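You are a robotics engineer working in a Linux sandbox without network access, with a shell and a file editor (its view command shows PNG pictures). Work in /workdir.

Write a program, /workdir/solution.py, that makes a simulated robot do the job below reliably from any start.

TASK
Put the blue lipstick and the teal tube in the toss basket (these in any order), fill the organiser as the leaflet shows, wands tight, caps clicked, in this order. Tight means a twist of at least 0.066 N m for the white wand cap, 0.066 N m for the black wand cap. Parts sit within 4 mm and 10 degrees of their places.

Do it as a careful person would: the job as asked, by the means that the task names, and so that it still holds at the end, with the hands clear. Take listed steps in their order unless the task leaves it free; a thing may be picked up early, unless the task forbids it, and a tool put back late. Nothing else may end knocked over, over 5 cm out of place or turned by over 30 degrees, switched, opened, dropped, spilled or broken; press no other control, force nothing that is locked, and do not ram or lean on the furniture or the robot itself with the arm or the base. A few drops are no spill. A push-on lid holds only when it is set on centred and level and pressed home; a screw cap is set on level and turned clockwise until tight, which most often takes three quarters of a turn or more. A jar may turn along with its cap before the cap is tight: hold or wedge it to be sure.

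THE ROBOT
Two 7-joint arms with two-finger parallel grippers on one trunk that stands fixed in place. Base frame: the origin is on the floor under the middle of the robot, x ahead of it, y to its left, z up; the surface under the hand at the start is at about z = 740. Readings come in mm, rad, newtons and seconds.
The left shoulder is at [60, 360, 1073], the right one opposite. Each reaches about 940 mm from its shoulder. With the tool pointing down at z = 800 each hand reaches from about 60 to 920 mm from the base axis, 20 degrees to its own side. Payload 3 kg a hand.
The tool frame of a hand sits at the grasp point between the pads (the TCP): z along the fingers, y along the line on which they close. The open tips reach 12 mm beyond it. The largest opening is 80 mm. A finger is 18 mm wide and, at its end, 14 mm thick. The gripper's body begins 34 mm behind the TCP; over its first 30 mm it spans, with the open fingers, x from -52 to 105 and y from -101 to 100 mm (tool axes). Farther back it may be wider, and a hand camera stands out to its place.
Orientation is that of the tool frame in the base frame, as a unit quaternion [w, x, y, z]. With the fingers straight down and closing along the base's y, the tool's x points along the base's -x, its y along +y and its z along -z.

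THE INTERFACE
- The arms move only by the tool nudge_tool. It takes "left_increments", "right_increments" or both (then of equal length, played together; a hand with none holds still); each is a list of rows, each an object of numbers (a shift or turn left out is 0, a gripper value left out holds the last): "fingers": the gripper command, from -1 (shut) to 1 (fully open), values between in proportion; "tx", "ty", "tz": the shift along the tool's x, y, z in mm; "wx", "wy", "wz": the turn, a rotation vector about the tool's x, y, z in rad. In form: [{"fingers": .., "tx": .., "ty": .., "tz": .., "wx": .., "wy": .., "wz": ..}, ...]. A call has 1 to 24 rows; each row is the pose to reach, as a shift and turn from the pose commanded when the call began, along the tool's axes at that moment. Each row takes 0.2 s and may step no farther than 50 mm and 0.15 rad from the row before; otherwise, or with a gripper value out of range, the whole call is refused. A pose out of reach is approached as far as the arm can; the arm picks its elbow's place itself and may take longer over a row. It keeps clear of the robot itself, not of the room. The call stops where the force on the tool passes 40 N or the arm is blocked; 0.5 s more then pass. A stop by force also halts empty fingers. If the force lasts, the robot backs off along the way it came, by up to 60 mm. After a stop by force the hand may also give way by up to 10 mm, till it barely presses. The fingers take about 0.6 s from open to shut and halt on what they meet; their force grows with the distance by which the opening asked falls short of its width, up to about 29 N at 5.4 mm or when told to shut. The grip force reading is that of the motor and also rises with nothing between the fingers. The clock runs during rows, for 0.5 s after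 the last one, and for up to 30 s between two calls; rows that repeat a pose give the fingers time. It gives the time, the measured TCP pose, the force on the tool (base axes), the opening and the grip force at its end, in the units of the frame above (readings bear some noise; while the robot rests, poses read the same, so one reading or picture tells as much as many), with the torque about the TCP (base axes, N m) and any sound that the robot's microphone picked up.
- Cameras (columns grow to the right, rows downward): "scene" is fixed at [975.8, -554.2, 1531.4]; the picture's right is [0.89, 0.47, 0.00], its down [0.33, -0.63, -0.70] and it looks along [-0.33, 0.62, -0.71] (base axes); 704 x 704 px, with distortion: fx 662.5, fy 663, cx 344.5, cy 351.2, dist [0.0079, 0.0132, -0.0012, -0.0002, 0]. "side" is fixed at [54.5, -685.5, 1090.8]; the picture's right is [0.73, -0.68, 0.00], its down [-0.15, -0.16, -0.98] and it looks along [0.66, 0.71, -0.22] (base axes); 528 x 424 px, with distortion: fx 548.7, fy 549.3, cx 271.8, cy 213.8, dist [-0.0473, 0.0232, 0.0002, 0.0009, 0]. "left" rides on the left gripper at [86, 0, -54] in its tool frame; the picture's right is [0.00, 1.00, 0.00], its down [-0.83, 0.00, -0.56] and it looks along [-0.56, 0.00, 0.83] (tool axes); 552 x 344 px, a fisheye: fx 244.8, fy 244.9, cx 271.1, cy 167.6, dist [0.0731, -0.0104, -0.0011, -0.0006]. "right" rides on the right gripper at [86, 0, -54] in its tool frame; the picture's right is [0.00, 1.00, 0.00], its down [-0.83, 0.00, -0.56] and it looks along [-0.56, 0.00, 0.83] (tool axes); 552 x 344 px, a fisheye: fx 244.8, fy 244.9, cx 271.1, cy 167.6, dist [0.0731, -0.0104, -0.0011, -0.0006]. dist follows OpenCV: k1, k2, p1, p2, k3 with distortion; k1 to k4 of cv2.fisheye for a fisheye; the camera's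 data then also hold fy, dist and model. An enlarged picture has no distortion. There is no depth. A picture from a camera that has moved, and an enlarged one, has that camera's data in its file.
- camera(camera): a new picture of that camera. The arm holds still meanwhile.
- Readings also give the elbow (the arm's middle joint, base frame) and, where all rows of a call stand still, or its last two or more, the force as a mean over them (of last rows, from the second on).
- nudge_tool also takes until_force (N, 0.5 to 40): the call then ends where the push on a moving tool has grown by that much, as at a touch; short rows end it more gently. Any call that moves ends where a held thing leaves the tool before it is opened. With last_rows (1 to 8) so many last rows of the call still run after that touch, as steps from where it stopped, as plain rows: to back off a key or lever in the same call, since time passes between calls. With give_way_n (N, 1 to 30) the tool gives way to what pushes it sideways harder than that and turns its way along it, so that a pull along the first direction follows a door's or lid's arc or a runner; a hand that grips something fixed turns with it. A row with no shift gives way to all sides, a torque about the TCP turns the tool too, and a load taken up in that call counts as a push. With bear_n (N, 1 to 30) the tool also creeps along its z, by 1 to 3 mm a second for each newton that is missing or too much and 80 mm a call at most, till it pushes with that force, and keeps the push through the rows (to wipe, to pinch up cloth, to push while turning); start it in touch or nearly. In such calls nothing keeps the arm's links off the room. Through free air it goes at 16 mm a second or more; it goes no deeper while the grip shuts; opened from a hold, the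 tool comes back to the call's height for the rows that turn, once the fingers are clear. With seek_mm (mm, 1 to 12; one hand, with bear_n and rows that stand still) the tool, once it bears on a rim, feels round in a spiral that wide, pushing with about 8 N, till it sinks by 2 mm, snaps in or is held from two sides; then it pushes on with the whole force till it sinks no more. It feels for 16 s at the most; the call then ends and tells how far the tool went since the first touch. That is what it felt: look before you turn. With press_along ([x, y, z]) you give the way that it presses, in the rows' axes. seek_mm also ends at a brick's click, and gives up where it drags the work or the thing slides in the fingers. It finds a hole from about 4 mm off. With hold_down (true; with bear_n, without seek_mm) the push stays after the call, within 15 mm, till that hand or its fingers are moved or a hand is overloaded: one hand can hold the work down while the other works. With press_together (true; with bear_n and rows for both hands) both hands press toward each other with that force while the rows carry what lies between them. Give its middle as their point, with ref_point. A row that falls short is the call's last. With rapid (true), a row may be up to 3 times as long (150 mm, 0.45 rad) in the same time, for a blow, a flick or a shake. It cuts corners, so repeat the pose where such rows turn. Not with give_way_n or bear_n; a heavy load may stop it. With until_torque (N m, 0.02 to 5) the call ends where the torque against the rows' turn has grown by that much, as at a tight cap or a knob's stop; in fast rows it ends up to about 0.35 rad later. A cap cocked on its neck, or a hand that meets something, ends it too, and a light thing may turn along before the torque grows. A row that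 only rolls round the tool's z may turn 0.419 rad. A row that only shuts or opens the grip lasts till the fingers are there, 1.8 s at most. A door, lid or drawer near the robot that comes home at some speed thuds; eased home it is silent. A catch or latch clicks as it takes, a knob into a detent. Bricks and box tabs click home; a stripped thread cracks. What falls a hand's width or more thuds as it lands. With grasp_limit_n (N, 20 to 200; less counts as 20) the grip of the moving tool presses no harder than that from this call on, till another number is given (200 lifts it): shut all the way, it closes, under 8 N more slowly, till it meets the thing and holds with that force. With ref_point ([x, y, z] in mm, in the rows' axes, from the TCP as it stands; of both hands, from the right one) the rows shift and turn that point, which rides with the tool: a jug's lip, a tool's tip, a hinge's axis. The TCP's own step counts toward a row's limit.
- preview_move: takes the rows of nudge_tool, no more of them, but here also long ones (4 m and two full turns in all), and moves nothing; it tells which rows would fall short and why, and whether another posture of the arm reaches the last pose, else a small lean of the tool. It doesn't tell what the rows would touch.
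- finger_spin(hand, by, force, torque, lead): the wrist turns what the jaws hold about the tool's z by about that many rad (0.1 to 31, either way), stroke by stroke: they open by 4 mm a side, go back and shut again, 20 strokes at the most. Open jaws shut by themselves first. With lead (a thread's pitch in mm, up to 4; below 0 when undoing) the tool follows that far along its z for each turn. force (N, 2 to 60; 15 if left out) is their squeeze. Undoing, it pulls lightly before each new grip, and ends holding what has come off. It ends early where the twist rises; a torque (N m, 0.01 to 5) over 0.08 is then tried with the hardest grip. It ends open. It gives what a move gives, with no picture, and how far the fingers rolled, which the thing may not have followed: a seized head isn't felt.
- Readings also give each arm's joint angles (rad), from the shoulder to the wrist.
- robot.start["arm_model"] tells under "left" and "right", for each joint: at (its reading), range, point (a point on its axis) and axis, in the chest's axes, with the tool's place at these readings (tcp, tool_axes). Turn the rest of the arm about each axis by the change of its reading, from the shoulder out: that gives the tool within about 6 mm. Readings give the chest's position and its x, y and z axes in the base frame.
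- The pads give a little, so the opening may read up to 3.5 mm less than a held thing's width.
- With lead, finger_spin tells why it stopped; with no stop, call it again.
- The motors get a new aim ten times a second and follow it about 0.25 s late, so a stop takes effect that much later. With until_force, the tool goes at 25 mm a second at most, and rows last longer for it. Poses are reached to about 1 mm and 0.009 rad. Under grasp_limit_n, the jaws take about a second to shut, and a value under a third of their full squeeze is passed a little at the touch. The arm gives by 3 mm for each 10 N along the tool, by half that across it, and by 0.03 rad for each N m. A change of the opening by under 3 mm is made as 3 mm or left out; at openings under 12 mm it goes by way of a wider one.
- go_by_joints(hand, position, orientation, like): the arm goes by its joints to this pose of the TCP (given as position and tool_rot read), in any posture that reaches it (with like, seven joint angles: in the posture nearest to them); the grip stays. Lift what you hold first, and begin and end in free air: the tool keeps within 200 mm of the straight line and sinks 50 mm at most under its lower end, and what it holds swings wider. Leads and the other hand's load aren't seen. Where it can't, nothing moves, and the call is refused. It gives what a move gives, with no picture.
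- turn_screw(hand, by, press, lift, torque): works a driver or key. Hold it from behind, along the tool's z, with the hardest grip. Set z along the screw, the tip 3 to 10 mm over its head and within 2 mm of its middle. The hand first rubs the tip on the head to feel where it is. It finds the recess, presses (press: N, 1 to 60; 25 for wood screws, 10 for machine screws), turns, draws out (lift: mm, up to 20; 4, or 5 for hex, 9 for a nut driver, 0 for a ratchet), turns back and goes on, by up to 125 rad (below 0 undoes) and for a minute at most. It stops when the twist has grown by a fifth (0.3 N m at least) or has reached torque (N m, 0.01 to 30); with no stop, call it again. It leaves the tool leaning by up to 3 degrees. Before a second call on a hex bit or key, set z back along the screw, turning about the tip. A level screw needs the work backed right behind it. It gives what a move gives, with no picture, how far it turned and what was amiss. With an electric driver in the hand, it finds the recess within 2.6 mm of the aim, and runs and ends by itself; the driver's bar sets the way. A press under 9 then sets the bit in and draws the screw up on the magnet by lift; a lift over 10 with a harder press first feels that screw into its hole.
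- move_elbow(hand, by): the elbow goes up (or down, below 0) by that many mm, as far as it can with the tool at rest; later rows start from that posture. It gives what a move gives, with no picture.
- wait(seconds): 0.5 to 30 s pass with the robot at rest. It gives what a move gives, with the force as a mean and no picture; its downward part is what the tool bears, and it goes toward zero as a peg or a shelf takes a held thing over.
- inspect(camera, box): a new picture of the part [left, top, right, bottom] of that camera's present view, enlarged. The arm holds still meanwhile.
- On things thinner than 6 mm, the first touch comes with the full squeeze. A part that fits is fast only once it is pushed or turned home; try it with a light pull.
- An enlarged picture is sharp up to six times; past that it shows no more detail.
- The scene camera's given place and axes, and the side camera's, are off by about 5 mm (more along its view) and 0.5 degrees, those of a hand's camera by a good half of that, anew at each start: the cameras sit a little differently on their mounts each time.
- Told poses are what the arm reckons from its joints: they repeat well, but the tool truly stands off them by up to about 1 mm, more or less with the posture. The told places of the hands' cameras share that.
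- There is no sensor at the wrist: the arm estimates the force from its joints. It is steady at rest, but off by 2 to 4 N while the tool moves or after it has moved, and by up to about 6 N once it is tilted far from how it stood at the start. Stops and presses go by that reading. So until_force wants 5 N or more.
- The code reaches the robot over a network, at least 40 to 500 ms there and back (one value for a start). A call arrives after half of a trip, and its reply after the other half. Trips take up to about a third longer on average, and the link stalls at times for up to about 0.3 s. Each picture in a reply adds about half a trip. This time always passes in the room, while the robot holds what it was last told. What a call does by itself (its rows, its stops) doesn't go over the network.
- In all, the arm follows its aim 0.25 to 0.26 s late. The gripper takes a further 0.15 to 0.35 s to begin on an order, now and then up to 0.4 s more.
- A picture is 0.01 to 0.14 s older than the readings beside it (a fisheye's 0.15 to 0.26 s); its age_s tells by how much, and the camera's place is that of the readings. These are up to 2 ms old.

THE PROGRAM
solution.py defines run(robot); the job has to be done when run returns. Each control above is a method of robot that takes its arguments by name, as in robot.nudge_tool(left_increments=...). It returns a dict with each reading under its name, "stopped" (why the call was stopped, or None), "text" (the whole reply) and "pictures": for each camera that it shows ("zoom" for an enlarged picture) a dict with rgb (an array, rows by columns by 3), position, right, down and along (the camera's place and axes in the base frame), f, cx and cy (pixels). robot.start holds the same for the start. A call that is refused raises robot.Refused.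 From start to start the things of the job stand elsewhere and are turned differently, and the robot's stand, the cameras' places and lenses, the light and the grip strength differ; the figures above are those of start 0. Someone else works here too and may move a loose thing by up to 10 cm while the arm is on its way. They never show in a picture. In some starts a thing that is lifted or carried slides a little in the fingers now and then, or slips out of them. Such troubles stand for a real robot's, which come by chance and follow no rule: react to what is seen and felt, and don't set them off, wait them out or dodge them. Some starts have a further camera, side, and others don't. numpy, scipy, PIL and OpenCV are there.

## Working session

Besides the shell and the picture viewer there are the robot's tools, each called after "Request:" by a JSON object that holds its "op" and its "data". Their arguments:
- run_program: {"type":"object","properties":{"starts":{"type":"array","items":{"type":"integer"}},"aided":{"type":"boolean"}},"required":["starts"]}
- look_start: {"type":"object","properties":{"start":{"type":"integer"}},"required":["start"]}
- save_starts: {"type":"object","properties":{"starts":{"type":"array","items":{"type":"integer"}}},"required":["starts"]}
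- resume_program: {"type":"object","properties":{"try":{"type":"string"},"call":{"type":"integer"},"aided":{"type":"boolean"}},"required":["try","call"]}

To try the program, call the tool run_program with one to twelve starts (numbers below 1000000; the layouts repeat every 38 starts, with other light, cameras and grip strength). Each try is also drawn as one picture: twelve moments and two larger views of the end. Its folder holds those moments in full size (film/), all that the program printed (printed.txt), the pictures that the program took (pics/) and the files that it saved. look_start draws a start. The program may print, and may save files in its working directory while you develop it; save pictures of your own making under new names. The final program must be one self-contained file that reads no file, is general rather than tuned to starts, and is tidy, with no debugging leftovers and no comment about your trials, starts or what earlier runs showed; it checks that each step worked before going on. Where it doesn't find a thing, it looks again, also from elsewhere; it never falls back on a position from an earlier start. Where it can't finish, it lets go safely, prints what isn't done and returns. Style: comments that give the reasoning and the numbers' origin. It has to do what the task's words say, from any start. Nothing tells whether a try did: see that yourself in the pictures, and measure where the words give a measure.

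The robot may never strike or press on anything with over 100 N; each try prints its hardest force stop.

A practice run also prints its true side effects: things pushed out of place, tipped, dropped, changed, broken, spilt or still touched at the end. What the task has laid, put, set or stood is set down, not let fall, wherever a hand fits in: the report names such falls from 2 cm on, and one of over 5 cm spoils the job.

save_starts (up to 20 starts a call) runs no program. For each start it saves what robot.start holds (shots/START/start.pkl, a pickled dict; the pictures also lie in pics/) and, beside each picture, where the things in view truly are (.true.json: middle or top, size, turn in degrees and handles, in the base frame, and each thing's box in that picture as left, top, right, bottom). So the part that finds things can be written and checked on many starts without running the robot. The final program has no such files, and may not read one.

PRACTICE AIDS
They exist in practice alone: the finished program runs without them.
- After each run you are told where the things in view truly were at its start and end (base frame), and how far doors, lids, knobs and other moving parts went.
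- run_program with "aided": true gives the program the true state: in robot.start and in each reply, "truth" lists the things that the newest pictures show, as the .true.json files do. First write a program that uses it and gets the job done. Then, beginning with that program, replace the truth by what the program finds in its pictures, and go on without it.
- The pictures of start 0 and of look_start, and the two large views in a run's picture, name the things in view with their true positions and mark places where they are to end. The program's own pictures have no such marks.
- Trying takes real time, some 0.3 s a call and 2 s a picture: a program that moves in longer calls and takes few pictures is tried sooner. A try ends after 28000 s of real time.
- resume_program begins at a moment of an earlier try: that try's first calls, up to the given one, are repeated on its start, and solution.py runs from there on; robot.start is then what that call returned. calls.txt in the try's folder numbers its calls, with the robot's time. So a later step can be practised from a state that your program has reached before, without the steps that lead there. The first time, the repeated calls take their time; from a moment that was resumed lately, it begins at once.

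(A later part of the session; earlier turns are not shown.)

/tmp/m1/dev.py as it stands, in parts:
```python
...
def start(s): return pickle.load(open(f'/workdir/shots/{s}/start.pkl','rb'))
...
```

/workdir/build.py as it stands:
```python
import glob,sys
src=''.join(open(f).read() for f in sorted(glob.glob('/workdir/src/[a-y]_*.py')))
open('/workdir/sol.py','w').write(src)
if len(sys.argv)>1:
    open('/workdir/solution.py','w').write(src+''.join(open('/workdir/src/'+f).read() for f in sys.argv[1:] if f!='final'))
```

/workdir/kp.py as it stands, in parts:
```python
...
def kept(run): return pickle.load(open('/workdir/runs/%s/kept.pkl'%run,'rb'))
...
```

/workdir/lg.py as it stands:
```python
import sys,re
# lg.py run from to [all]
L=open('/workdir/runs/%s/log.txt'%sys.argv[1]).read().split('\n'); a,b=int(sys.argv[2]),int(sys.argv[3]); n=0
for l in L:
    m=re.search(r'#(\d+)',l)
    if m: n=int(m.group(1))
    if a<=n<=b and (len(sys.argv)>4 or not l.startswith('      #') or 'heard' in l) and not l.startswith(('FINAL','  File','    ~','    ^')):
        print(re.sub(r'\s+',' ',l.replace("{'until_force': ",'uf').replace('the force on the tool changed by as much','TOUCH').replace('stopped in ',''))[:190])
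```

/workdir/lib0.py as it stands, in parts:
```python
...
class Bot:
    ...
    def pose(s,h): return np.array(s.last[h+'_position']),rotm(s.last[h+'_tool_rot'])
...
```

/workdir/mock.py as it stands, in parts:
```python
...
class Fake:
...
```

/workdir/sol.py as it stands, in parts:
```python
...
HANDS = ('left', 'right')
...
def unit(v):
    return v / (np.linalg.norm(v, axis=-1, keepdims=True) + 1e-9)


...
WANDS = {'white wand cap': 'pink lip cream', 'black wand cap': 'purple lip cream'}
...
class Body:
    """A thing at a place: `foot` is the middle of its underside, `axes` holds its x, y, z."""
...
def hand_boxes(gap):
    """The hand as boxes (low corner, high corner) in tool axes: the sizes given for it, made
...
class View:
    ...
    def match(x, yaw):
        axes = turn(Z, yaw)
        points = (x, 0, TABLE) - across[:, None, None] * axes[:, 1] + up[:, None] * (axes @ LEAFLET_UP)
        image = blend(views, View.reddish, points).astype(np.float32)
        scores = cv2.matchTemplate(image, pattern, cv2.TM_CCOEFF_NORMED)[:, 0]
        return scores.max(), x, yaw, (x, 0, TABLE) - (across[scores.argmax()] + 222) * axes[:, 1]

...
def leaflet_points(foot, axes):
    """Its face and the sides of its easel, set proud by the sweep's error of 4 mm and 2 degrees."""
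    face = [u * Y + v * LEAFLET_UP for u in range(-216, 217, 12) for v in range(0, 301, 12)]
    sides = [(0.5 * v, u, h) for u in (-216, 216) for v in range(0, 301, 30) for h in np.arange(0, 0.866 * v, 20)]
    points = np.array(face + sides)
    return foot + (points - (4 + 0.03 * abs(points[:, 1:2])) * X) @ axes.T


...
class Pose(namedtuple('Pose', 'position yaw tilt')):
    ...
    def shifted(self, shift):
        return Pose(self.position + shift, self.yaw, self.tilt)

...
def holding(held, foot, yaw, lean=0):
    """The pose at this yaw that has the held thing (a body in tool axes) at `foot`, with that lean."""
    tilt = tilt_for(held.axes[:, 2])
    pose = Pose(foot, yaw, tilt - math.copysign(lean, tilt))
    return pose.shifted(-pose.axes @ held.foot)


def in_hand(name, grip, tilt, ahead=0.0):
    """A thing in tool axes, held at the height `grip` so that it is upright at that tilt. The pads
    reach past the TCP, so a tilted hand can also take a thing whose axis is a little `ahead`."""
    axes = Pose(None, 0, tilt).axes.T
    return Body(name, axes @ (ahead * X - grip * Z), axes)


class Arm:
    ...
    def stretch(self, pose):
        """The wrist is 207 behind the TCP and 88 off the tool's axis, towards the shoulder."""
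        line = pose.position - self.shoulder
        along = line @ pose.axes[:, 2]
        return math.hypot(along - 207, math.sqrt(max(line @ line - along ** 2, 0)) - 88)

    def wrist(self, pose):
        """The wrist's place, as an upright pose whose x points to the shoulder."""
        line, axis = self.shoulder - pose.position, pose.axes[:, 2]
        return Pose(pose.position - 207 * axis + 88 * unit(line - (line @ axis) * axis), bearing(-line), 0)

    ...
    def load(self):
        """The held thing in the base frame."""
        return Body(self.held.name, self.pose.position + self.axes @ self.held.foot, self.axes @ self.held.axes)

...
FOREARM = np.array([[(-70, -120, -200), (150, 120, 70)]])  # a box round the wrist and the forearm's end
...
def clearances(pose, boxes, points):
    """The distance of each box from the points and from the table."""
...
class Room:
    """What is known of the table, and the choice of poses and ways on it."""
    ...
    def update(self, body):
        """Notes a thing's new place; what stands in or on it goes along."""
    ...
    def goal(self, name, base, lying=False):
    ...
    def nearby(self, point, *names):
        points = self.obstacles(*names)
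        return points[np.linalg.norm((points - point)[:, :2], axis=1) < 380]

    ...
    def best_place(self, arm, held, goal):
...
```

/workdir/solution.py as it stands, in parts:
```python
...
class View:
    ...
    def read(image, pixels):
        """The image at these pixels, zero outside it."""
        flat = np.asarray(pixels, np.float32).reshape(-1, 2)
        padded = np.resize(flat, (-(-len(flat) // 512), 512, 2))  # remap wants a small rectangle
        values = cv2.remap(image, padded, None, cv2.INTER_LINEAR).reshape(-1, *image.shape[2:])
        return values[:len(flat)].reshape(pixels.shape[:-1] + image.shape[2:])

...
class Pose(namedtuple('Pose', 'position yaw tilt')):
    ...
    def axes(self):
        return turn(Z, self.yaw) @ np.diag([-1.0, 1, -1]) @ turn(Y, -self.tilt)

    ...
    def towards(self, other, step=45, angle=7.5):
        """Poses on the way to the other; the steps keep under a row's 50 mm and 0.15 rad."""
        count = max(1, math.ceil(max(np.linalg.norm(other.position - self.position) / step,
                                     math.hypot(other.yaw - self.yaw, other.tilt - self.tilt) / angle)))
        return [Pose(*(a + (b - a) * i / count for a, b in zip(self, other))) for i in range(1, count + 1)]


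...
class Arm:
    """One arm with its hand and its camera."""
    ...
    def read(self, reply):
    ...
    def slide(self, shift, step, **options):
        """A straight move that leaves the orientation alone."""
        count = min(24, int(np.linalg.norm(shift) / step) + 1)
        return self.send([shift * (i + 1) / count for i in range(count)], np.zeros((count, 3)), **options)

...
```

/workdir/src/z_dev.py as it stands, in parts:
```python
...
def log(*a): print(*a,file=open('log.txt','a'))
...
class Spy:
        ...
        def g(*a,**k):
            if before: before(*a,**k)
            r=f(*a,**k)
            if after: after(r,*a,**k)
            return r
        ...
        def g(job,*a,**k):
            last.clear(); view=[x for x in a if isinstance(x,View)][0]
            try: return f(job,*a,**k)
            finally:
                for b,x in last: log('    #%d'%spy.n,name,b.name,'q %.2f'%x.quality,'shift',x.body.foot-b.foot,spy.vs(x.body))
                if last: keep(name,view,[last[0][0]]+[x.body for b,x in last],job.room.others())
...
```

```bash
cd /workdir; python lg.py 028_start98 112 141 a | cut -c1-200 | grep -v "examine"; echo; python lg.py 028_start102 668 697 a | cut -c1-200 | grep -v examine;  python lg.py 028_start102 880 906 a | cut -c1-200 | grep -v examine
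```

```text
 #112 r 17 rows [330.4, -500.4, 1030.2] y-0 F [4.0, 0.1, 1.6] M -0.08 gap 24.6 J -0.5 -0.0 -0.0 -0.5 e1359 
 #113 l 20 rows [798.8, 69.1, 890.2] y-30 F [0.4, -0.9, -0.5] M 0.07 gap 80.1 J 0.6 -0.2 0.4 -0.4 e1223 
 grip purple lip cream left [836.7 49.3 793. ] yaw 9 tilt 35 cost 1.3
 #116 l 3 rows f=-0.27 [798.8, 69.0, 890.3] y-30 F [0.5, -0.9, -0.4] M 0.05 gap 29.7 J 0.6 -0.2 0.4 -0.4 e1223 
 #117 l 11 rows [835.9, 49.7, 830.3] y8 F [0.0, -1.4, -0.7] M 0.27 gap 29.7 J 0.8 -0.6 0.4 0.5 e1128 
 #120 l 1 rows [836.9, 48.5, 828.6] y10 F [-0.2, 0.1, 0.2] M 0.22 gap 29.7 J 0.9 -0.7 0.4 0.6 e1122 
 #121 l 8 rows uf8} [836.5, 49.3, 792.9] y10 F [0.1, -0.9, 1.5] M 0.26 gap 29.7 J 0.8 -0.6 0.4 0.6 e1099 
 #122 l 3 rows {'grasp_limit_n': 200} f=-1.00 [836.5, 49.3, 793.2] y10 F [0.1, -0.8, 1.9] M 0.24 gap 18.7 J 0.8 -0.6 0.4 0.6 e1099 
 gripped True 18.7
 #124 l 3 rows [835.9, 49.8, 812.8] y10 F [0.6, -0.7, -1.2] M 0.04 gap 18.7 J 0.9 -0.7 0.4 0.6 e1112 
 put to None [450. 100. 740.] lean 0
 #125 l 16 rows [450.2, 99.4, 822.2] y-50 F [-0.3, 0.2, 1.7] M 0.11 gap 18.5 J 0.0 0.5 -0.2 -0.4 e1320 
 #126 l 13 rows uf6} [450.4, 99.4, 816.8] y-50 F [2.0, -0.6, 1.3] M 0.05 gap 18.5 J -0.1 0.6 -0.0 -0.5 e1312 ['left hand out of reach, approached as far as the arm can: row 3 (row 3']
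 #127 l 18 rows uf6} [451.6, 99.1, 810.4] y-51 F [1.2, -2.1, -0.2] M 0.2 gap 18.5 J -0.1 0.6 -0.0 -0.5 e1307 ['left hand out of reach, approached as far as the arm can: row 7 (row 7']
 lower (0, 0) above 17.2 tip off [ 1.1 -0.6] yaw -51 tilt 35 err [-0.7 1.4 -0.8] dyaw 0 ttilt 0
 #128 l 3 rows f=-0.39 [451.6, 99.2, 810.4] y-51 F [1.2, -2.0, 0.0] M 0.17 gap 24.4 J -0.1 0.6 -0.0 -0.5 e1307 
 ~~ #128 slid purple lip cream [ 0.5 0. -17.6] tilt 0 expected 0 foot z 757 held 9s
 #129 l 3 rows [451.8, 99.2, 833.2] y-51 F [2.1, 0.6, -0.4] M -0.19 gap 24.4 J -0.2 0.7 -0.0 -0.5 e1326 
 #132 l 15 rows [387.1, 312.0, 953.7] y-24 F [2.0, -0.1, 0.9] M -0.08 gap 24.4 J -1.0 0.9 -2.5 2.1 e1392 ['left hand out of reach, approached as far as the arm can: row 8 (row 8']
 TROUBLE #134 the left arm fell short of a pose
 #136 l 3 rows f=-0.27 [386.9, 312.2, 953.7] y-24 F [1.9, -0.1, 0.9] M -0.06 gap 29.5 J -1.0 0.9 -2.5 2.1 e1392 
 #137 l 1 rows [387.1, 312.1, 954.6] y-24 F [1.4, 0.0, 0.2] M -0.1 gap 29.5 J -1.0 0.9 -2.5 2.1 e1392 
 #138 l 3 rows f=1.00 [387.0, 312.1, 954.6] y-24 F [1.3, 0.1, 0.2] M -0.09 gap 80.1 J -1.0 0.9 -2.5 2.1 e1392 
 #139 l 10 rows [386.0, 314.1, 954.6] y-24 F [1.4, -0.6, -0.4] M 0.01 gap 80.1 J -1.0 0.8 -2.5 2.0 e1392 ['left hand out of reach, approached as far as the arm can: row 3 (row 3']
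 TROUBLE #140 the left arm fell short of a pose

 grip gold lipstick right [462.7 164.9 757.7] yaw 171 tilt -47 cost 6.5
 #670 r 3 rows f=-0.47 [329.0, -499.8, 1029.6] y0 F [0.3, 0.9, 0.3] M 0.07 gap 21.8 J -0.3 -0.2 -0.2 -0.3 e1354 
 #671 l 14 rows [330.1, 499.8, 1029.4] y-0 F [0.2, -0.3, -0.8] M -0.14 gap 79.9 J 0.5 -0.9 -0.8 0.2 e1258 
 #672 r 24 rows [452.8, 109.1, 872.7] y-203 F [1.6, -1.1, -0.1] M 0.19 gap 21.8 J 0.7 0.4 -1.2 -0.9 e1308 
 #673 r 6 rows [462.9, 165.0, 785.5] y-189 F [1.7, 0.4, -0.6] M 0.01 gap 21.8 J 0.8 0.3 -1.5 -0.8 e1241 
 #676 r 1 rows [462.9, 165.1, 783.1] y-189 F [2.4, 0.3, -0.1] M 0.08 gap 21.8 J 0.8 0.3 -1.5 -0.8 e1240 
 #677 r 6 rows uf8} [463.9, 164.3, 757.1] y-189 F [1.3, 0.6, -0.3] M 0.16 gap 21.8 J 0.8 0.3 -1.6 -0.8 e1222 
 #678 r 3 rows {'grasp_limit_n': 200} f=-1.00 [463.8, 164.2, 756.8] y-188 F [1.4, 0.6, -0.2] M 0.16 gap 13.3 J 0.8 0.3 -1.6 -0.8 e1222 
 gripped True 13.3
 #680 r 3 rows [463.5, 164.3, 777.4] y-189 F [1.8, 0.6, -1.3] M 0.0 gap 13.3 J 0.8 0.3 -1.5 -0.8 e1237 
 put to None [410. 90. 740.] lean 0
 #681 r 24 rows [407.5, 82.7, 911.9] y63 F [1.9, 2.5, -0.9] M 0.02 gap 13.3 J 0.0 1.0 0.3 -0.7 e1333 
 #682 r 3 rows [407.0, 84.7, 845.9] y63 F [2.1, 1.2, 1.2] M 0.24 gap 13.3 J 0.4 0.5 0.0 -0.4 e1300 ['right hand out of reach, approached as far as the arm can: row 2 (row ']
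 TROUBLE #683 the right arm fell short of a pose
 #685 r 10 rows [406.6, 84.0, 940.0] y63 F [1.7, 2.0, -0.8] M 0.21 gap 13.3 J 0.1 0.7 -0.1 -0.2 e1358 
 put to None [410. 90. 740.] lean 0
 #686 r 11 rows [404.4, 86.9, 827.1] y33 F [2.9, 1.3, 0.6] M 0.26 gap 13.3 J 1.4 -0.3 0.5 0.1 e1287 
 #687 r 13 rows uf6} [404.3, 86.8, 799.8] y32 F [2.5, 1.0, 0.8] M 0.23 gap 13.3 J 1.6 -0.6 0.2 0.6 e1253 ['row 12 (right hand): the force on the tool changed by as mu']
 lower (0, 0) above 2.2 tip off [0.1 0.6] yaw 32 tilt 43 err [0.2 0.6 2.2] dyaw 0 ttilt 1
 #688 r 3 rows f=-0.52 [404.3, 86.9, 799.8] y32 F [2.4, 0.8, 0.2] M 0.23 gap 19.6 J 1.6 -0.6 0.2 0.6 e1254 
 #689 r 4 rows [404.7, 86.5, 835.7] y32 F [3.0, 1.5, -0.7] M 0.12 gap 19.6 J 1.6 -0.6 0.2 0.5 e1283 
 #693 l 3 rows f=1.00 [329.6, 499.9, 1029.9] y-0 F [0.6, 1.1, 1.4] M -0.16 gap 79.9 J 0.4 -0.9 -0.8 0.2 e1258 
 #694 r 20 rows [329.1, -500.1, 1030.9] y-0 F [0.8, 1.2, 0.2] M 0.08 gap 19.6 J 1.9 -2.4 0.6 -1.0 e1296 
 unwind #695 right [-0.22, -0.78, -0.262, 2.852, -0.213, 1.059, -0.304] []
 #696 l 14 rows [470.3, 129.9, 999.4] y0 F [-0.3, 0.7, 0.4] M -0.28 gap 79.9 J 1.3 -0.8 -0.2 0.6 e1394 
 #881 l 1 rows [573.0, 235.2, 831.1] y-117 F [-0.1, -1.9, 0.4] M -0.23 gap 30.0 J -0.5 0.6 0.3 -2.2 e1303 
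 #882 l 8 rows uf8} [572.6, 235.1, 792.5] y-117 F [-1.7, -1.6, -0.1] M -0.16 gap 30.0 J -0.5 0.6 0.3 -2.2 e1281 
 #883 l 3 rows {'grasp_limit_n': 200} f=-1.00 [572.7, 235.2, 792.7] y-117 F [-1.1, -1.6, -0.2] M -0.16 gap 14.1 J -0.5 0.6 0.3 -2.2 e1281 
 gripped True 14.1
 #885 l 3 rows [572.6, 235.2, 812.9] y-117 F [-0.2, -1.1, -1.1] M -0.38 gap 14.1 J -0.5 0.6 0.3 -2.2 e1293 
 put to organiser [478.1 -2.5 750. ] lean 0
 #886 l 21 rows [399.7, 21.3, 916.9] y-17 F [0.1, 1.5, -1.6] M -0.09 gap 14.1 J 2.0 -1.0 2.9 -2.1 e1345 
 #887 l 17 rows [362.1, 285.4, 978.4] y-8 F [-0.3, -0.7, -0.2] M 0.08 gap 14.1 J 0.7 -0.3 2.9 -2.7 e1398 ['left hand out of reach, approached as far as the arm can: row 9 (row 9']
 TROUBLE #888 the left arm fell short of a pose
 #889 l 6 rows [362.3, 285.1, 979.3] y-8 F [-0.2, -0.5, -0.3] M -0.02 gap 14.1 J 0.7 -0.3 2.9 -2.7 e1398 ['left hand out of reach, approached as far as the arm can: row 1 (row 1']
 #891 l 1 rows [362.4, 285.0, 980.3] y-8 F [0.1, 0.1, -0.5] M -0.14 gap 14.1 J 0.7 -0.3 2.9 -2.7 e1398 
 put to None [410. 100. 740.] lean 0
 #892 l 16 rows [409.6, 100.7, 821.8] y-77 F [-0.8, -0.6, -1.2] M -0.02 gap 14.1 J 2.6 -2.0 2.2 -3.1 e1317 
 #893 l 18 rows [331.7, 500.7, 1030.1] y-0 F [0.2, -1.4, -0.2] M -0.21 gap 14.1 J 1.9 -2.4 0.6 -1.0 e1295 
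 #895 l 1 rows [332.3, 499.9, 1031.0] y-0 F [-1.0, 0.5, 0.4] M -0.28 gap 14.1 J 1.9 -2.4 0.6 -1.0 e1295 
 put to None [410. 100. 740.] lean 0
 #896 l 18 rows [409.4, 100.7, 820.9] y-77 F [-0.6, -1.3, -1.2] M -0.03 gap 14.1 J 1.9 -1.3 2.0 -2.3 e1303 
 ~~ #896 slid red satin lipstick [1.7 0.4 1. ] tilt 0 expected 0 foot z 768 held 31s
 #897 l 13 rows uf6} [410.3, 101.1, 792.2] y-77 F [-0.5, -0.7, 0.3] M -0.07 gap 14.1 J 1.9 -1.2 2.1 -2.3 e1279 ['row 13 (left hand): the force on the tool changed by as muc']
 lower (0, 0) above -0.5 tip off [0.2 1.2] yaw -77 tilt 35 err [-0.7 0.1 -0.5] dyaw -0 ttilt 0
 #898 l 3 rows f=-0.50 [409.8, 100.8, 792.2] y-77 F [-0.1, -1.2, -0.1] M -0.03 gap 20.0 J 1.9 -1.2 2.1 -2.3 e1281 
 #899 l 5 rows [409.5, 100.5, 835.2] y-77 F [-1.2, -1.3, -2.5] M -0.15 gap 20.0 J 2.0 -1.3 1.9 -2.2 e1314 
 #903 l 3 rows f=1.00 [409.7, 100.7, 835.1] y-77 F [-1.2, -1.1, -2.5] M -0.15 gap 79.5 J 2.0 -1.3 2.0 -2.2 e1314 
 #904 l 17 rows [330.0, 500.1, 1030.0] y-0 F [-0.6, -0.4, -1.6] M -0.22 gap 79.5 J 1.9 -2.4 0.6 -1.0 e1295 
 unwind #905 left [-0.419, -0.757, -0.058, 2.855, -0.049, 1.045, -0.44] []
 #906 l 15 rows [445.9, 75.4, 1001.1] y0 F [-1.4, 0.7, 1.6] M -0.32 gap 79.5 J -0.0 0.7 0.1 0.6 e1395 
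```

```bash
cd /workdir; python - <<'EOF'
from dev import start
s=start(22)
import pprint
for h in ('left','right'):
    m=s['arm_model'][h]
    print(h,{k:m[k] for k in m})
EOF
grep -n "out of reach" runs/028_start98/calls.txt | head -3; sed -n 138,142p runs/028_start98/calls.txt | cut -c1-300; ls runs/028_start98
```

```text
left {'at': [0.10437, 0.00454, 0.03613, 2.1485, 0.0, 0.98978, 0.1412], 'range': [[-2.86234, 2.86234], [-1.72788, 1.72788], [-2.86234, 2.86234], [0.10472, 3.03687], [-2.86234, 2.86234], [-0.57596, 3.12414], [-3.64774, 2.07694]], 'point': [[60.0, 360.0, 0.0], [60.0, 360.0, 0.0], [61.4, 359.9, 316.0], [143.1, 348.3, 315.6], [505.6, 297.0, 173.4], [505.6, 297.0, 173.4], [592.6, 284.7, 66.3]], 'axis': [[0.0, 0.0, -1.0], [0.1041, 0.9946, 0.0], [-0.0045, 0.0005, -1.0], [0.14, 0.9902, -0.0002], [-0.827, 0.117, 0.5498], [0.14, 0.9902, -0.0002], [0.0012, 0.0, 1.0]], 'slides': [False, False, False, False, False, False, False], 'tcp': [592.5, 284.7, -33.7], 'tool_axes': [[-1.0, -0.0008, 0.0012], [-0.0008, 1.0, 0.0], [-0.0012, 0.0, -1.0]]}
right {'at': [0.15062, 0.02932, 0.08011, 2.0724, -0.00279, 1.04022, 0.23195], 'range': [[-2.86234, 2.86234], [-1.72788, 1.72788], [-2.86234, 2.86234], [0.10472, 3.03687], [-2.86234, 2.86234], [-0.57596, 3.12414], [-3.64774, 2.07694]], 'point': [[60.0, -360.0, 0.0], [60.0, -360.0, 0.0], [69.2, -358.6, 315.9], [149.4, -339.7, 313.5], [512.4, -254.2, 190.2], [512.4, -254.2, 190.2], [598.0, -233.9, 83.2]], 'axis': [[0.0, 0.0, 1.0], [-0.15, 0.9887, 0.0], [0.029, 0.0044, 0.9996], [-0.2287, 0.9735, 0.0023], [0.8393, 0.1984, -0.5062], [-0.23, 0.9732, 0.0], [-0.0002, -0.0001, -1.0]], 'slides': [False, False, False, False, False, False, False], 'tcp': [598.0, -234.0, -16.8], 'tool_axes': [[-1.0, -0.0002, 0.0002], [-0.0002, 1.0, -0.0001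], [-0.0002, -0.0001, -1.0]]}
138 294.4 s nudge_tool
139 295.8 s nudge_tool
140 297.1 s wait
141 298.4 s wait
142 299.9 s nudge_tool
calls.txt
film
film.png
kept.pkl
log.txt
pics
printed.txt
solution.py
```

```bash
cd /workdir; cp solution.py /tmp/keep_sol.py; cat > src/z_exp.py <<'EOF'

def run(robot):
    arm=Arm.__new__(Arm); arm.robot,arm.hand,arm.side=robot,'left',1; arm.pose=Pose(None,-50.,0.); arm.clicked=False; arm.held=None; arm.read(robot.start)
    print(arm.pose,arm.joints)
    r=robot.preview_move(left_increments=[dict(zip(('tx','ty','tz'),map(float,(-30*Z)@arm.axes)))]); print(r['text']); print({k:v for k,v in r.items() if k not in('text','pictures')})
    r=arm.slide(-20*Z,3); print(r['text'])
    r=arm.slide(100*Z,10); print(arm.joints)
    home=Pose(np.array([330,500,1030.]),0,0)
    rows=[dict(zip(('tx','ty','tz','wx','wy','wz'),map(float,(*(p.position-arm.pose.position)@arm.axes,*Rotation.from_matrix(arm.axes.T@p.axes).as_rotvec())))) for p in arm.pose.towards(home)]
    r=robot.preview_move(left_increments=rows); print(r['text'])
    r=robot.preview_move(left_increments=rows[-1:]); print(r['text'])
    r=robot.preview_move(left_increments=[dict(tx=5.)]); print(r['text'])
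EOF
python build.py z_exp.py
```

```text
(no output)
```

Request:
{"op": "resume_program", "data": {"try": "028_start98", "call": 125}}

```text
start 98: the program ran to its end; ended at 279 s after 6 calls; force stops 0; side effects: kept purple is still touched; picture: runs/029_start98/film.png
truly, at the start (base frame, mm): blue lipstick middle [728.0, 338.0, 770.0], turned 125.0 degrees; toss basket top [694.0, -283.0, 742.0], turned 26.0 degrees; teal tube middle [674.0, 251.0, 781.0], turned -101.0 degrees; marble organiser middle [622.0, 6.0, 755.0], turned -40.0 degrees; gold satin lipstick middle [726.0, 173.0, 774.0], turned 122.0 degrees; black satin lipstick middle [554.0, 161.0, 774.0], turned -87.0 degrees; red satin lipstick middle [874.0, 117.0, 774.0], turned 58.0 degrees; green satin lipstick middle [832.0, 172.0, 778.0], turned -88.0 degrees; pink lip cream middle [658.0, -177.0, 773.0], turned 32.0 degrees; orange lip cream middle [694.0, -132.0, 789.0], turned -83.0 degrees; purple lip cream middle [837.0, 49.0, 773.0], turned 98.0 degrees; brown lip cream middle [766.0, -108.0, 789.0], turned -114.0 degrees; gold lipstick cap middle [886.0, -15.0, 762.0], turned 164.0 degrees; black lipstick cap middle [764.0, 84.0, 762.0], turned 160.0 degrees; red lipstick cap middle [547.0, 216.0, 762.0], turned 25.0 degrees; white wand cap middle [812.0, -164.0, 795.0], turned -90.0 degrees
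truly, at the end (base frame, mm): blue lipstick middle [728.0, 338.0, 770.0], turned 125.0 degrees; toss basket top [694.0, -283.0, 742.0], turned 26.0 degrees; teal tube middle [674.0, 251.0, 781.0], turned -101.0 degrees; marble organiser middle [622.0, 6.0, 755.0], turned -40.0 degrees; gold satin lipstick middle [726.0, 173.0, 774.0], turned 122.0 degrees; black satin lipstick middle [554.0, 161.0, 774.0], turned -87.0 degrees; red satin lipstick middle [874.0, 117.0, 774.0], turned 58.0 degrees; green satin lipstick middle [832.0, 172.0, 778.0], turned -88.0 degrees; pink lip cream middle [658.0, -177.0, 773.0], turned 32.0 degrees; orange lip cream middle [470.0, -100.0, 789.0], turned -11.0 degrees; purple lip cream middle [451.0, 98.0, 897.0], turned 39.0 degrees; brown lip cream middle [439.0, -10.0, 789.0], turned -90.0 degrees; gold lipstick cap middle [886.0, -15.0, 762.0], turned 164.0 degrees; black lipstick cap middle [764.0, 84.0, 762.0], turned 160.0 degrees; red lipstick cap middle [547.0, 216.0, 762.0], turned 25.0 degrees; white wand cap middle [812.0, -164.0, 795.0], turned -90.0 degrees
Pose(position=array([450.3,  99.4, 821.9]), yaw=-50.07090838160033, tilt=35.32203498341641) [0.003, 0.469, 0.457, 2.735, -0.155, -0.574, -0.36]
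left hand would fall short: row 1 (row 1: joint 6 at its end (1 is at the shoulder); short by 25.0 mm and 0.0 rad; another posture of the arm reaches the last pose)
{'stopped': None, 'left hand would fall short': 'row 1 (row 1: joint 6 at its end (1 is at the shoulder); short by 25.0 mm and 0.0 rad; another posture of the arm reaches the last pose)'}
clock: 274.6
left_position: [450.8, 99.7, 816.9]
left_tool_rot: [0.271, 0.403, 0.865, -0.128]
left_ft_force: [1.7, -0.6, 0.9]
left_moment: [0.1, 0.35, 0.07]
left_finger_gap: 18.5
left_grasp_force: 30.9
left_joint angles: [-0.129, 0.524, 0.613, 2.73, -0.014, -0.567, -0.522]
left_elbow: [280.9, 341.1, 1312.9]
left hand out of reach, approached as far as the arm can: row 3 (row 3: joint 6 at its end (1 is at the shoulder); short by 3.0 mm and 0.0 rad)
right_position: [330.4, -500.3, 1030.1]
right_tool_rot: [0.001, 0.001, 1.0, 0.0]
right_ft_force: [1.3, -1.4, -0.4]
right_moment: [0.07, 0.1, 0.08]
right_finger_gap: 24.6
right_grasp_force: 0.1
right_joint angles: [-0.468, -0.757, -0.012, 2.855, -0.009, 1.042, -0.469]
right_elbow: [-81.1, -290.0, 1359.0]
left joints allow a turn about the tool's z of: [3.316, -2.618]
chest position: [-0.0, -0.0, 1072.9]
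chest axes: [[1.0, 0.0, 0.0], [0.0, 1.0, 0.0], [0.0, 0.0, 1.0]]
[-0.766, 0.182, 1.164, 2.789, -0.475, -0.283, -0.035]
every row is in reach
every row is in reach
every row is in reach
```

```bash
cd /workdir; cat > t50.py <<'EOF'
import re,glob,numpy as np,math
from sol import *
class A(Arm):
    def __init__(s,side): s.side=side; s.shoulder=np.array([60,360.*side,1073])
    def bend(self,pose):
        line=self.wrist(pose).position-self.shoulder; span=np.linalg.norm(line); ahead=unit(line*(1,1,0))
        slope=math.asin(line[2]/span)-math.acos(min(1,(span**2+393**2-327**2)/(2*393*span)))-math.radians(12)
        return pose.axes[:,2]@(ahead*math.sin(slope)-Z*math.cos(slope)),pose.axes[:,2]@np.cross(Z,ahead)
arms={'l':A(1),'r':A(-1)}
for h,p,y,t in(('l',(450,99,822),-50,35),('l',(400,21,917),-17,35),('l',(478,-2,803),-17,35),('r',(407,85,846),63,43),('r',(404,87,800),33,43),('l',(410,100,792),-77,35),('l',(330,500,1030),0,0)):
    print(h,p,y,t,np.round(arms[h].bend(Pose(np.array(p,float),y,t)),2))
rows=[]
for f in sorted(glob.glob('runs/02[5-8]*/log.txt')):
    last=None
    for l in open(f):
        m=re.match(r'\s+#(\d+) ([lr]) \d+ rows.*?\[([\d.-]+), ([\d.-]+), ([\d.-]+)\] y(-?\d+).* J (\S+) (\S+) (\S+) (\S+) e',l)
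        if m: last=m
        m=re.match(r'\s+lower .*yaw (-?\d+) tilt (-?\d+)',l)
        if m and last:
            d,s=arms[last[2]].bend(Pose(np.array(last.groups()[2:5],float),float(m[1]),float(m[2])))
            rows.append((d+abs(s)/2,d,s,float(last[9]),float(last[8]),f[5:17],last[1],m[2]))
rows.sort(); print(len(rows))
for r in rows[:40]: print('%.2f d %.2f s %.2f J5 %.1f J3 %.1f'%r[:5],*r[5:])
EOF
python t50.py
```

```text
l (450, 99, 822) -50 35 [-0.54 -0.18]
l (400, 21, 917) -17 35 [-0.18  0.32]
l (478, -2, 803) -17 35 [-0.38  0.26]
r (407, 85, 846) 63 43 [-0.56  0.14]
r (404, 87, 800) 33 43 [-0.57 -0.24]
l (410, 100, 792) -77 35 [-0.41 -0.42]
l (330, 500, 1030) 0 0 [0.86 0.  ]
329
-0.46 d -0.56 s -0.19 J5 -0.0 J3 0.6 028_start98/ 127 35
-0.44 d -0.56 s -0.25 J5 0.2 J3 -0.6 028_start102 687 43
-0.36 d -0.45 s -0.18 J5 0.7 J3 0.2 026_start2/l 327 43
-0.29 d -0.31 s -0.04 J5 -1.9 J3 -2.1 028_start102 595 30
-0.28 d -0.41 s 0.26 J5 2.1 J3 -0.9 028_start102 972 36
-0.20 d -0.41 s -0.42 J5 2.1 J3 -1.2 028_start102 897 35
-0.18 d -0.46 s -0.57 J5 2.0 J3 -0.1 028_start101 833 50
-0.12 d -0.21 s -0.17 J5 0.6 J3 -0.3 027_start80/ 715 36
-0.09 d -0.25 s 0.32 J5 1.1 J3 -0.4 028_start99/ 336 30
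-0.09 d -0.27 s -0.36 J5 -0.1 J3 0.8 028_start99/ 760 31
-0.08 d -0.39 s -0.60 J5 1.9 J3 0.3 027_start94/ 685 49
-0.07 d -0.16 s 0.16 J5 0.9 J3 -0.3 027_start89/ 228 30
-0.07 d -0.12 s -0.09 J5 -1.8 J3 -2.1 028_start100 705 30
-0.07 d -0.13 s -0.12 J5 1.6 J3 -0.3 027_start94/ 586 30
0.01 d -0.16 s -0.35 J5 1.4 J3 0.4 027_start79/ 621 36
0.02 d -0.02 s -0.07 J5 0.6 J3 -0.2 028_start96/ 766 35
0.02 d -0.13 s -0.31 J5 0.6 J3 0.8 025_start44/ 344 25
0.07 d -0.09 s -0.34 J5 -1.5 J3 -2.1 028_start100 664 36
0.12 d 0.06 s 0.11 J5 -1.3 J3 0.6 028_start97/ 640 -19
0.12 d 0.11 s 0.01 J5 -0.4 J3 0.1 027_start80/ 651 -20
0.14 d 0.05 s -0.18 J5 -0.1 J3 -0.4 027_start79/ 244 21
0.15 d 0.06 s 0.18 J5 -1.2 J3 0.3 028_start103 676 -19
0.16 d 0.09 s 0.15 J5 -0.8 J3 0.0 028_start97/ 672 20
0.17 d 0.01 s 0.30 J5 0.7 J3 0.7 025_start33/ 342 22
0.17 d 0.09 s 0.15 J5 -1.0 J3 0.2 026_start14/ 818 -19
0.17 d 0.10 s 0.14 J5 -0.5 J3 -0.1 026_start1/l 392 -10
0.20 d -0.03 s 0.47 J5 1.0 J3 -0.9 028_start97/ 702 36
0.20 d 0.10 s 0.20 J5 -1.1 J3 0.3 028_start103 709 -20
0.21 d 0.13 s -0.15 J5 -0.9 J3 0.2 028_start100 248 21
0.21 d 0.11 s -0.21 J5 1.2 J3 -0.3 027_start94/ 555 25
0.23 d 0.23 s 0.00 J5 -0.2 J3 0.2 025_start32/ 85 -0
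0.23 d 0.08 s -0.30 J5 -0.5 J3 0.8 028_start99/ 729 21
0.25 d 0.21 s -0.08 J5 -0.4 J3 0.4 025_start35/ 766 6
0.25 d 0.25 s 0.00 J5 0.1 J3 -1.0 026_start12/ 1610 0
0.25 d 0.25 s 0.00 J5 -1.4 J3 -1.7 026_start12/ 415 -0
0.25 d 0.25 s 0.00 J5 -0.5 J3 -1.8 026_start12/ 1123 -0
0.27 d 0.19 s 0.17 J5 -1.1 J3 0.5 027_start85/ 621 -19
0.29 d 0.29 s 0.00 J5 0.4 J3 -0.3 027_start79/ 99 0
0.29 d 0.11 s -0.36 J5 1.3 J3 -0.2 027_start94/ 525 31
0.30 d 0.25 s -0.09 J5 -0.3 J3 0.0 028_start103 774 15
```

```bash
cd /workdir; python lg.py 028_start96 620 850 | cut -c1-170 | grep -v "^ *#[0-9]* anyhow\|renew\|basket area"
```

```text
 #622 examine white wand cap q 0.73 shift [-0.2 0.2 -0. ] err [-0.2 -0.7 -0.3] dyaw 0 ttilt 0
 gripped True 18.6
 stroke done False yaw -8 tip z 762.3
 #636 examine white wand cap q 0.76 shift [-0.1 0.2 -0. ] err [ 0.1 -1.1 0.1] dyaw -0 ttilt 0
 grip white wand cap left [729.1 64.9 846.1] yaw -7 tilt 0 cost 3.5
 #641 examine white wand cap q 0.77 shift [-0.1 0.1 -0. ] err [ 0. -1.1 0.1] dyaw -0 ttilt 0
 gripped True 18.6
 stroke done True yaw -15 tip z 761.9
 #655 examine white wand cap q 0.73 shift [-0.6 -0.3 -0. ] err [-0.2 -0.9 0.1] dyaw 0 ttilt 0
== #655 t=1290 black wand cap
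 #659 examine black wand cap q 0.79 shift [ 2.1 2.2 -0. ] 
 grip black wand cap right [ 795.8 -168.7 835. ] yaw 8 tilt 35 cost 3.6
 #663 examine black wand cap q 0.83 shift [ 0.5 -0.1 -0. ] 
 gripped True 18.4
 put to purple lip cream [742.1 143.9 765.7] lean 0
 TROUBLE #668 the hand has no room to put the black wand cap
 put to stand [ 796. -168.8 752. ] lean 0
 #674 examine_load black wand cap q 0.83 shift [ 1.1 -0.4 -0.3] 
 DROP #680 black wand cap row 10 of 16 from foot [ 796.2 -168.9 791.7] to hand [794.4, -167.8, 832.8]
 TROUBLE #681 the black wand cap slipped out of the fingers
 unwind #694 left [-0.501, -0.754, 0.023, 2.854, 0.016, 1.044, -0.49] []
 search black wand cap 0 None
 searched black wand cap stand 
 found [840. 10. 740.] missing [] []
== #741 t=1453 black wand cap
 #744 examine black wand cap q 0.79 shift [ 0.5 0.1 -0. ] 
 grip black wand cap right [ 794.3 -168.5 835. ] yaw 8 tilt 35 cost 3.6
 #748 examine black wand cap q 0.83 shift [-0.2 -0.3 -0. ] 
 gripped True 18.4
 put to purple lip cream [742.1 143.9 765.7] lean 0
 TROUBLE #753 the hand has no room to put the black wand cap
 put to stand [ 794.3 -168.8 752. ] lean 0
 #759 examine_load black wand cap q 0.82 shift [ 1.4 -0.4 0.2] 
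 lower (0, 0) above -0.1 tip off [ 0.2 -0.2] yaw 8 tilt 35 
 #771 examine black wand cap q 0.79 shift [-1. 0.1 -0. ] 
 found [840. 10. 740.] missing [] []
== #813 t=1580 black wand cap
 #816 examine black wand cap q 0.77 shift [-0.9 -0. -0. ] 
 grip black wand cap right [ 793.3 -168.8 835. ] yaw 10 tilt 35 cost 3.6
 #820 examine black wand cap q 0.81 shift [ 0.3 -0.4 -0. ] 
 gripped True 18.4
 put to purple lip cream [742.1 143.9 765.7] lean 0
 #829 examine_load black wand cap q 0.79 shift [ 1.1 -0.9 0.5] 
 #829 examine purple lip cream q 0.69 shift [ 0.4 -0. -0. ] err [ 0.5 -1.1 -0. ] dyaw -1 ttilt 0
 #832 examine_load black wand cap q 0.80 shift [ 0.5 -0.3 -0.5] 
 #832 examine purple lip cream q 0.63 shift [-0.3 -0.1 0. ] err [ 0.2 -1.1 -0. ] dyaw -1 ttilt 0
 lower (0, 0) above 49.4 tip off [-0.2 0.2] yaw -9 tilt 33 
 lower (0.9, 0) above -0.2 tip off [1.4 0.1] yaw -9 tilt 33 
 #849 examine black wand cap q 0.69 shift [-2.2 0.8 -0. ] 
 grip black wand cap left [742.6 144.6 849.7] yaw 83 tilt 0 cost 2.4
```

```bash
cd /workdir; cat > t51.py <<'EOF'
import pickle,mock,sol
from sol import *
K=pickle.load(open('runs/028_start96/kept.pkl','rb')); k=[x for x in K if x['n']==663][-1]
F=mock.Fake(20,0,0,None); sol.View=mock.V; arms=[Arm(F,h) for h in HANDS]
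R=Room(arms); R.things.update({n:Body(n,f,a) for n,f,a in k['others']}); R.leaflet=(np.array([840,10,740.]),np.eye(3)); R.sheet=leaflet_points(*R.leaflet)
n='black wand cap'; g=R.goal(n,WANDS[n]); pts=R.nearby(g.foot,n)
for grip in (82,83,84):
  for tilt in (33,34,35,36):
    held=in_hand(n,grip,tilt); p=holding(held,g.foot,-10); c=clearances(p,hand_boxes(24),pts); print(grip,tilt,c.round(1),clearances(arms[1].wrist(p),FOREARM,pts),'%.0f %.0f'%(arms[1].stretch(p),arms[1].stretch(p.shifted(110*Z))),'%.1f'%R.best_place(arms[1],held,g).cost)
EOF
python t51.py
```

```text
82 33 [ 2.5  0.   7.9  4.7  0.1  8.7 27.9 30.  30.  30.  30.  30.  30. ] [30.] 696 692 inf
82 34 [ 2.5 -0.1  7.7  4.7 -0.   8.6 27.7 30.  30.  30.  30.  30.  30. ] [30.] 695 691 inf
82 35 [ 2.5 -0.2  7.6  4.7 -0.1  8.5 27.6 30.  30.  30.  30.  30.  30. ] [30.] 693 689 inf
82 36 [ 2.5 -0.4  7.4  4.7 -0.2  8.3 27.4 30.  30.  30.  30.  30.  30. ] [30.] 692 688 inf
83 33 [ 2.5  0.5  8.7  4.7  1.   9.6 28.7 30.  30.  30.  30.  30.  30. ] [30.] 696 693 2.8
83 34 [ 2.5  0.5  8.6  4.7  0.8  9.4 28.5 30.  30.  30.  30.  30.  30. ] [30.] 695 691 2.8
83 35 [ 2.5  0.5  8.4  4.7  0.7  9.3 28.4 30.  30.  30.  30.  30.  30. ] [30.] 693 689 2.8
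83 36 [ 2.5  0.5  8.2  4.7  0.6  9.1 28.2 30.  30.  30.  30.  30.  30. ] [30.] 692 688 inf
84 33 [ 2.5  0.8  9.6  4.7  1.8 10.4 29.5 30.  30.  30.  30.  30.  30. ] [30.] 696 693 2.7
84 34 [ 2.5  0.6  9.4  4.7  1.6 10.2 29.4 30.  30.  30.  30.  30.  30. ] [30.] 695 691 2.7
84 35 [ 2.5  0.5  9.2  4.7  1.5 10.1 29.2 30.  30.  30.  30.  30.  30. ] [30.] 693 689 2.7
84 36 [ 2.5  0.5  9.   4.7  1.4  9.9 29.  30.  30.  30.  30.  30.  30. ] [30.] 692 688 2.7
```

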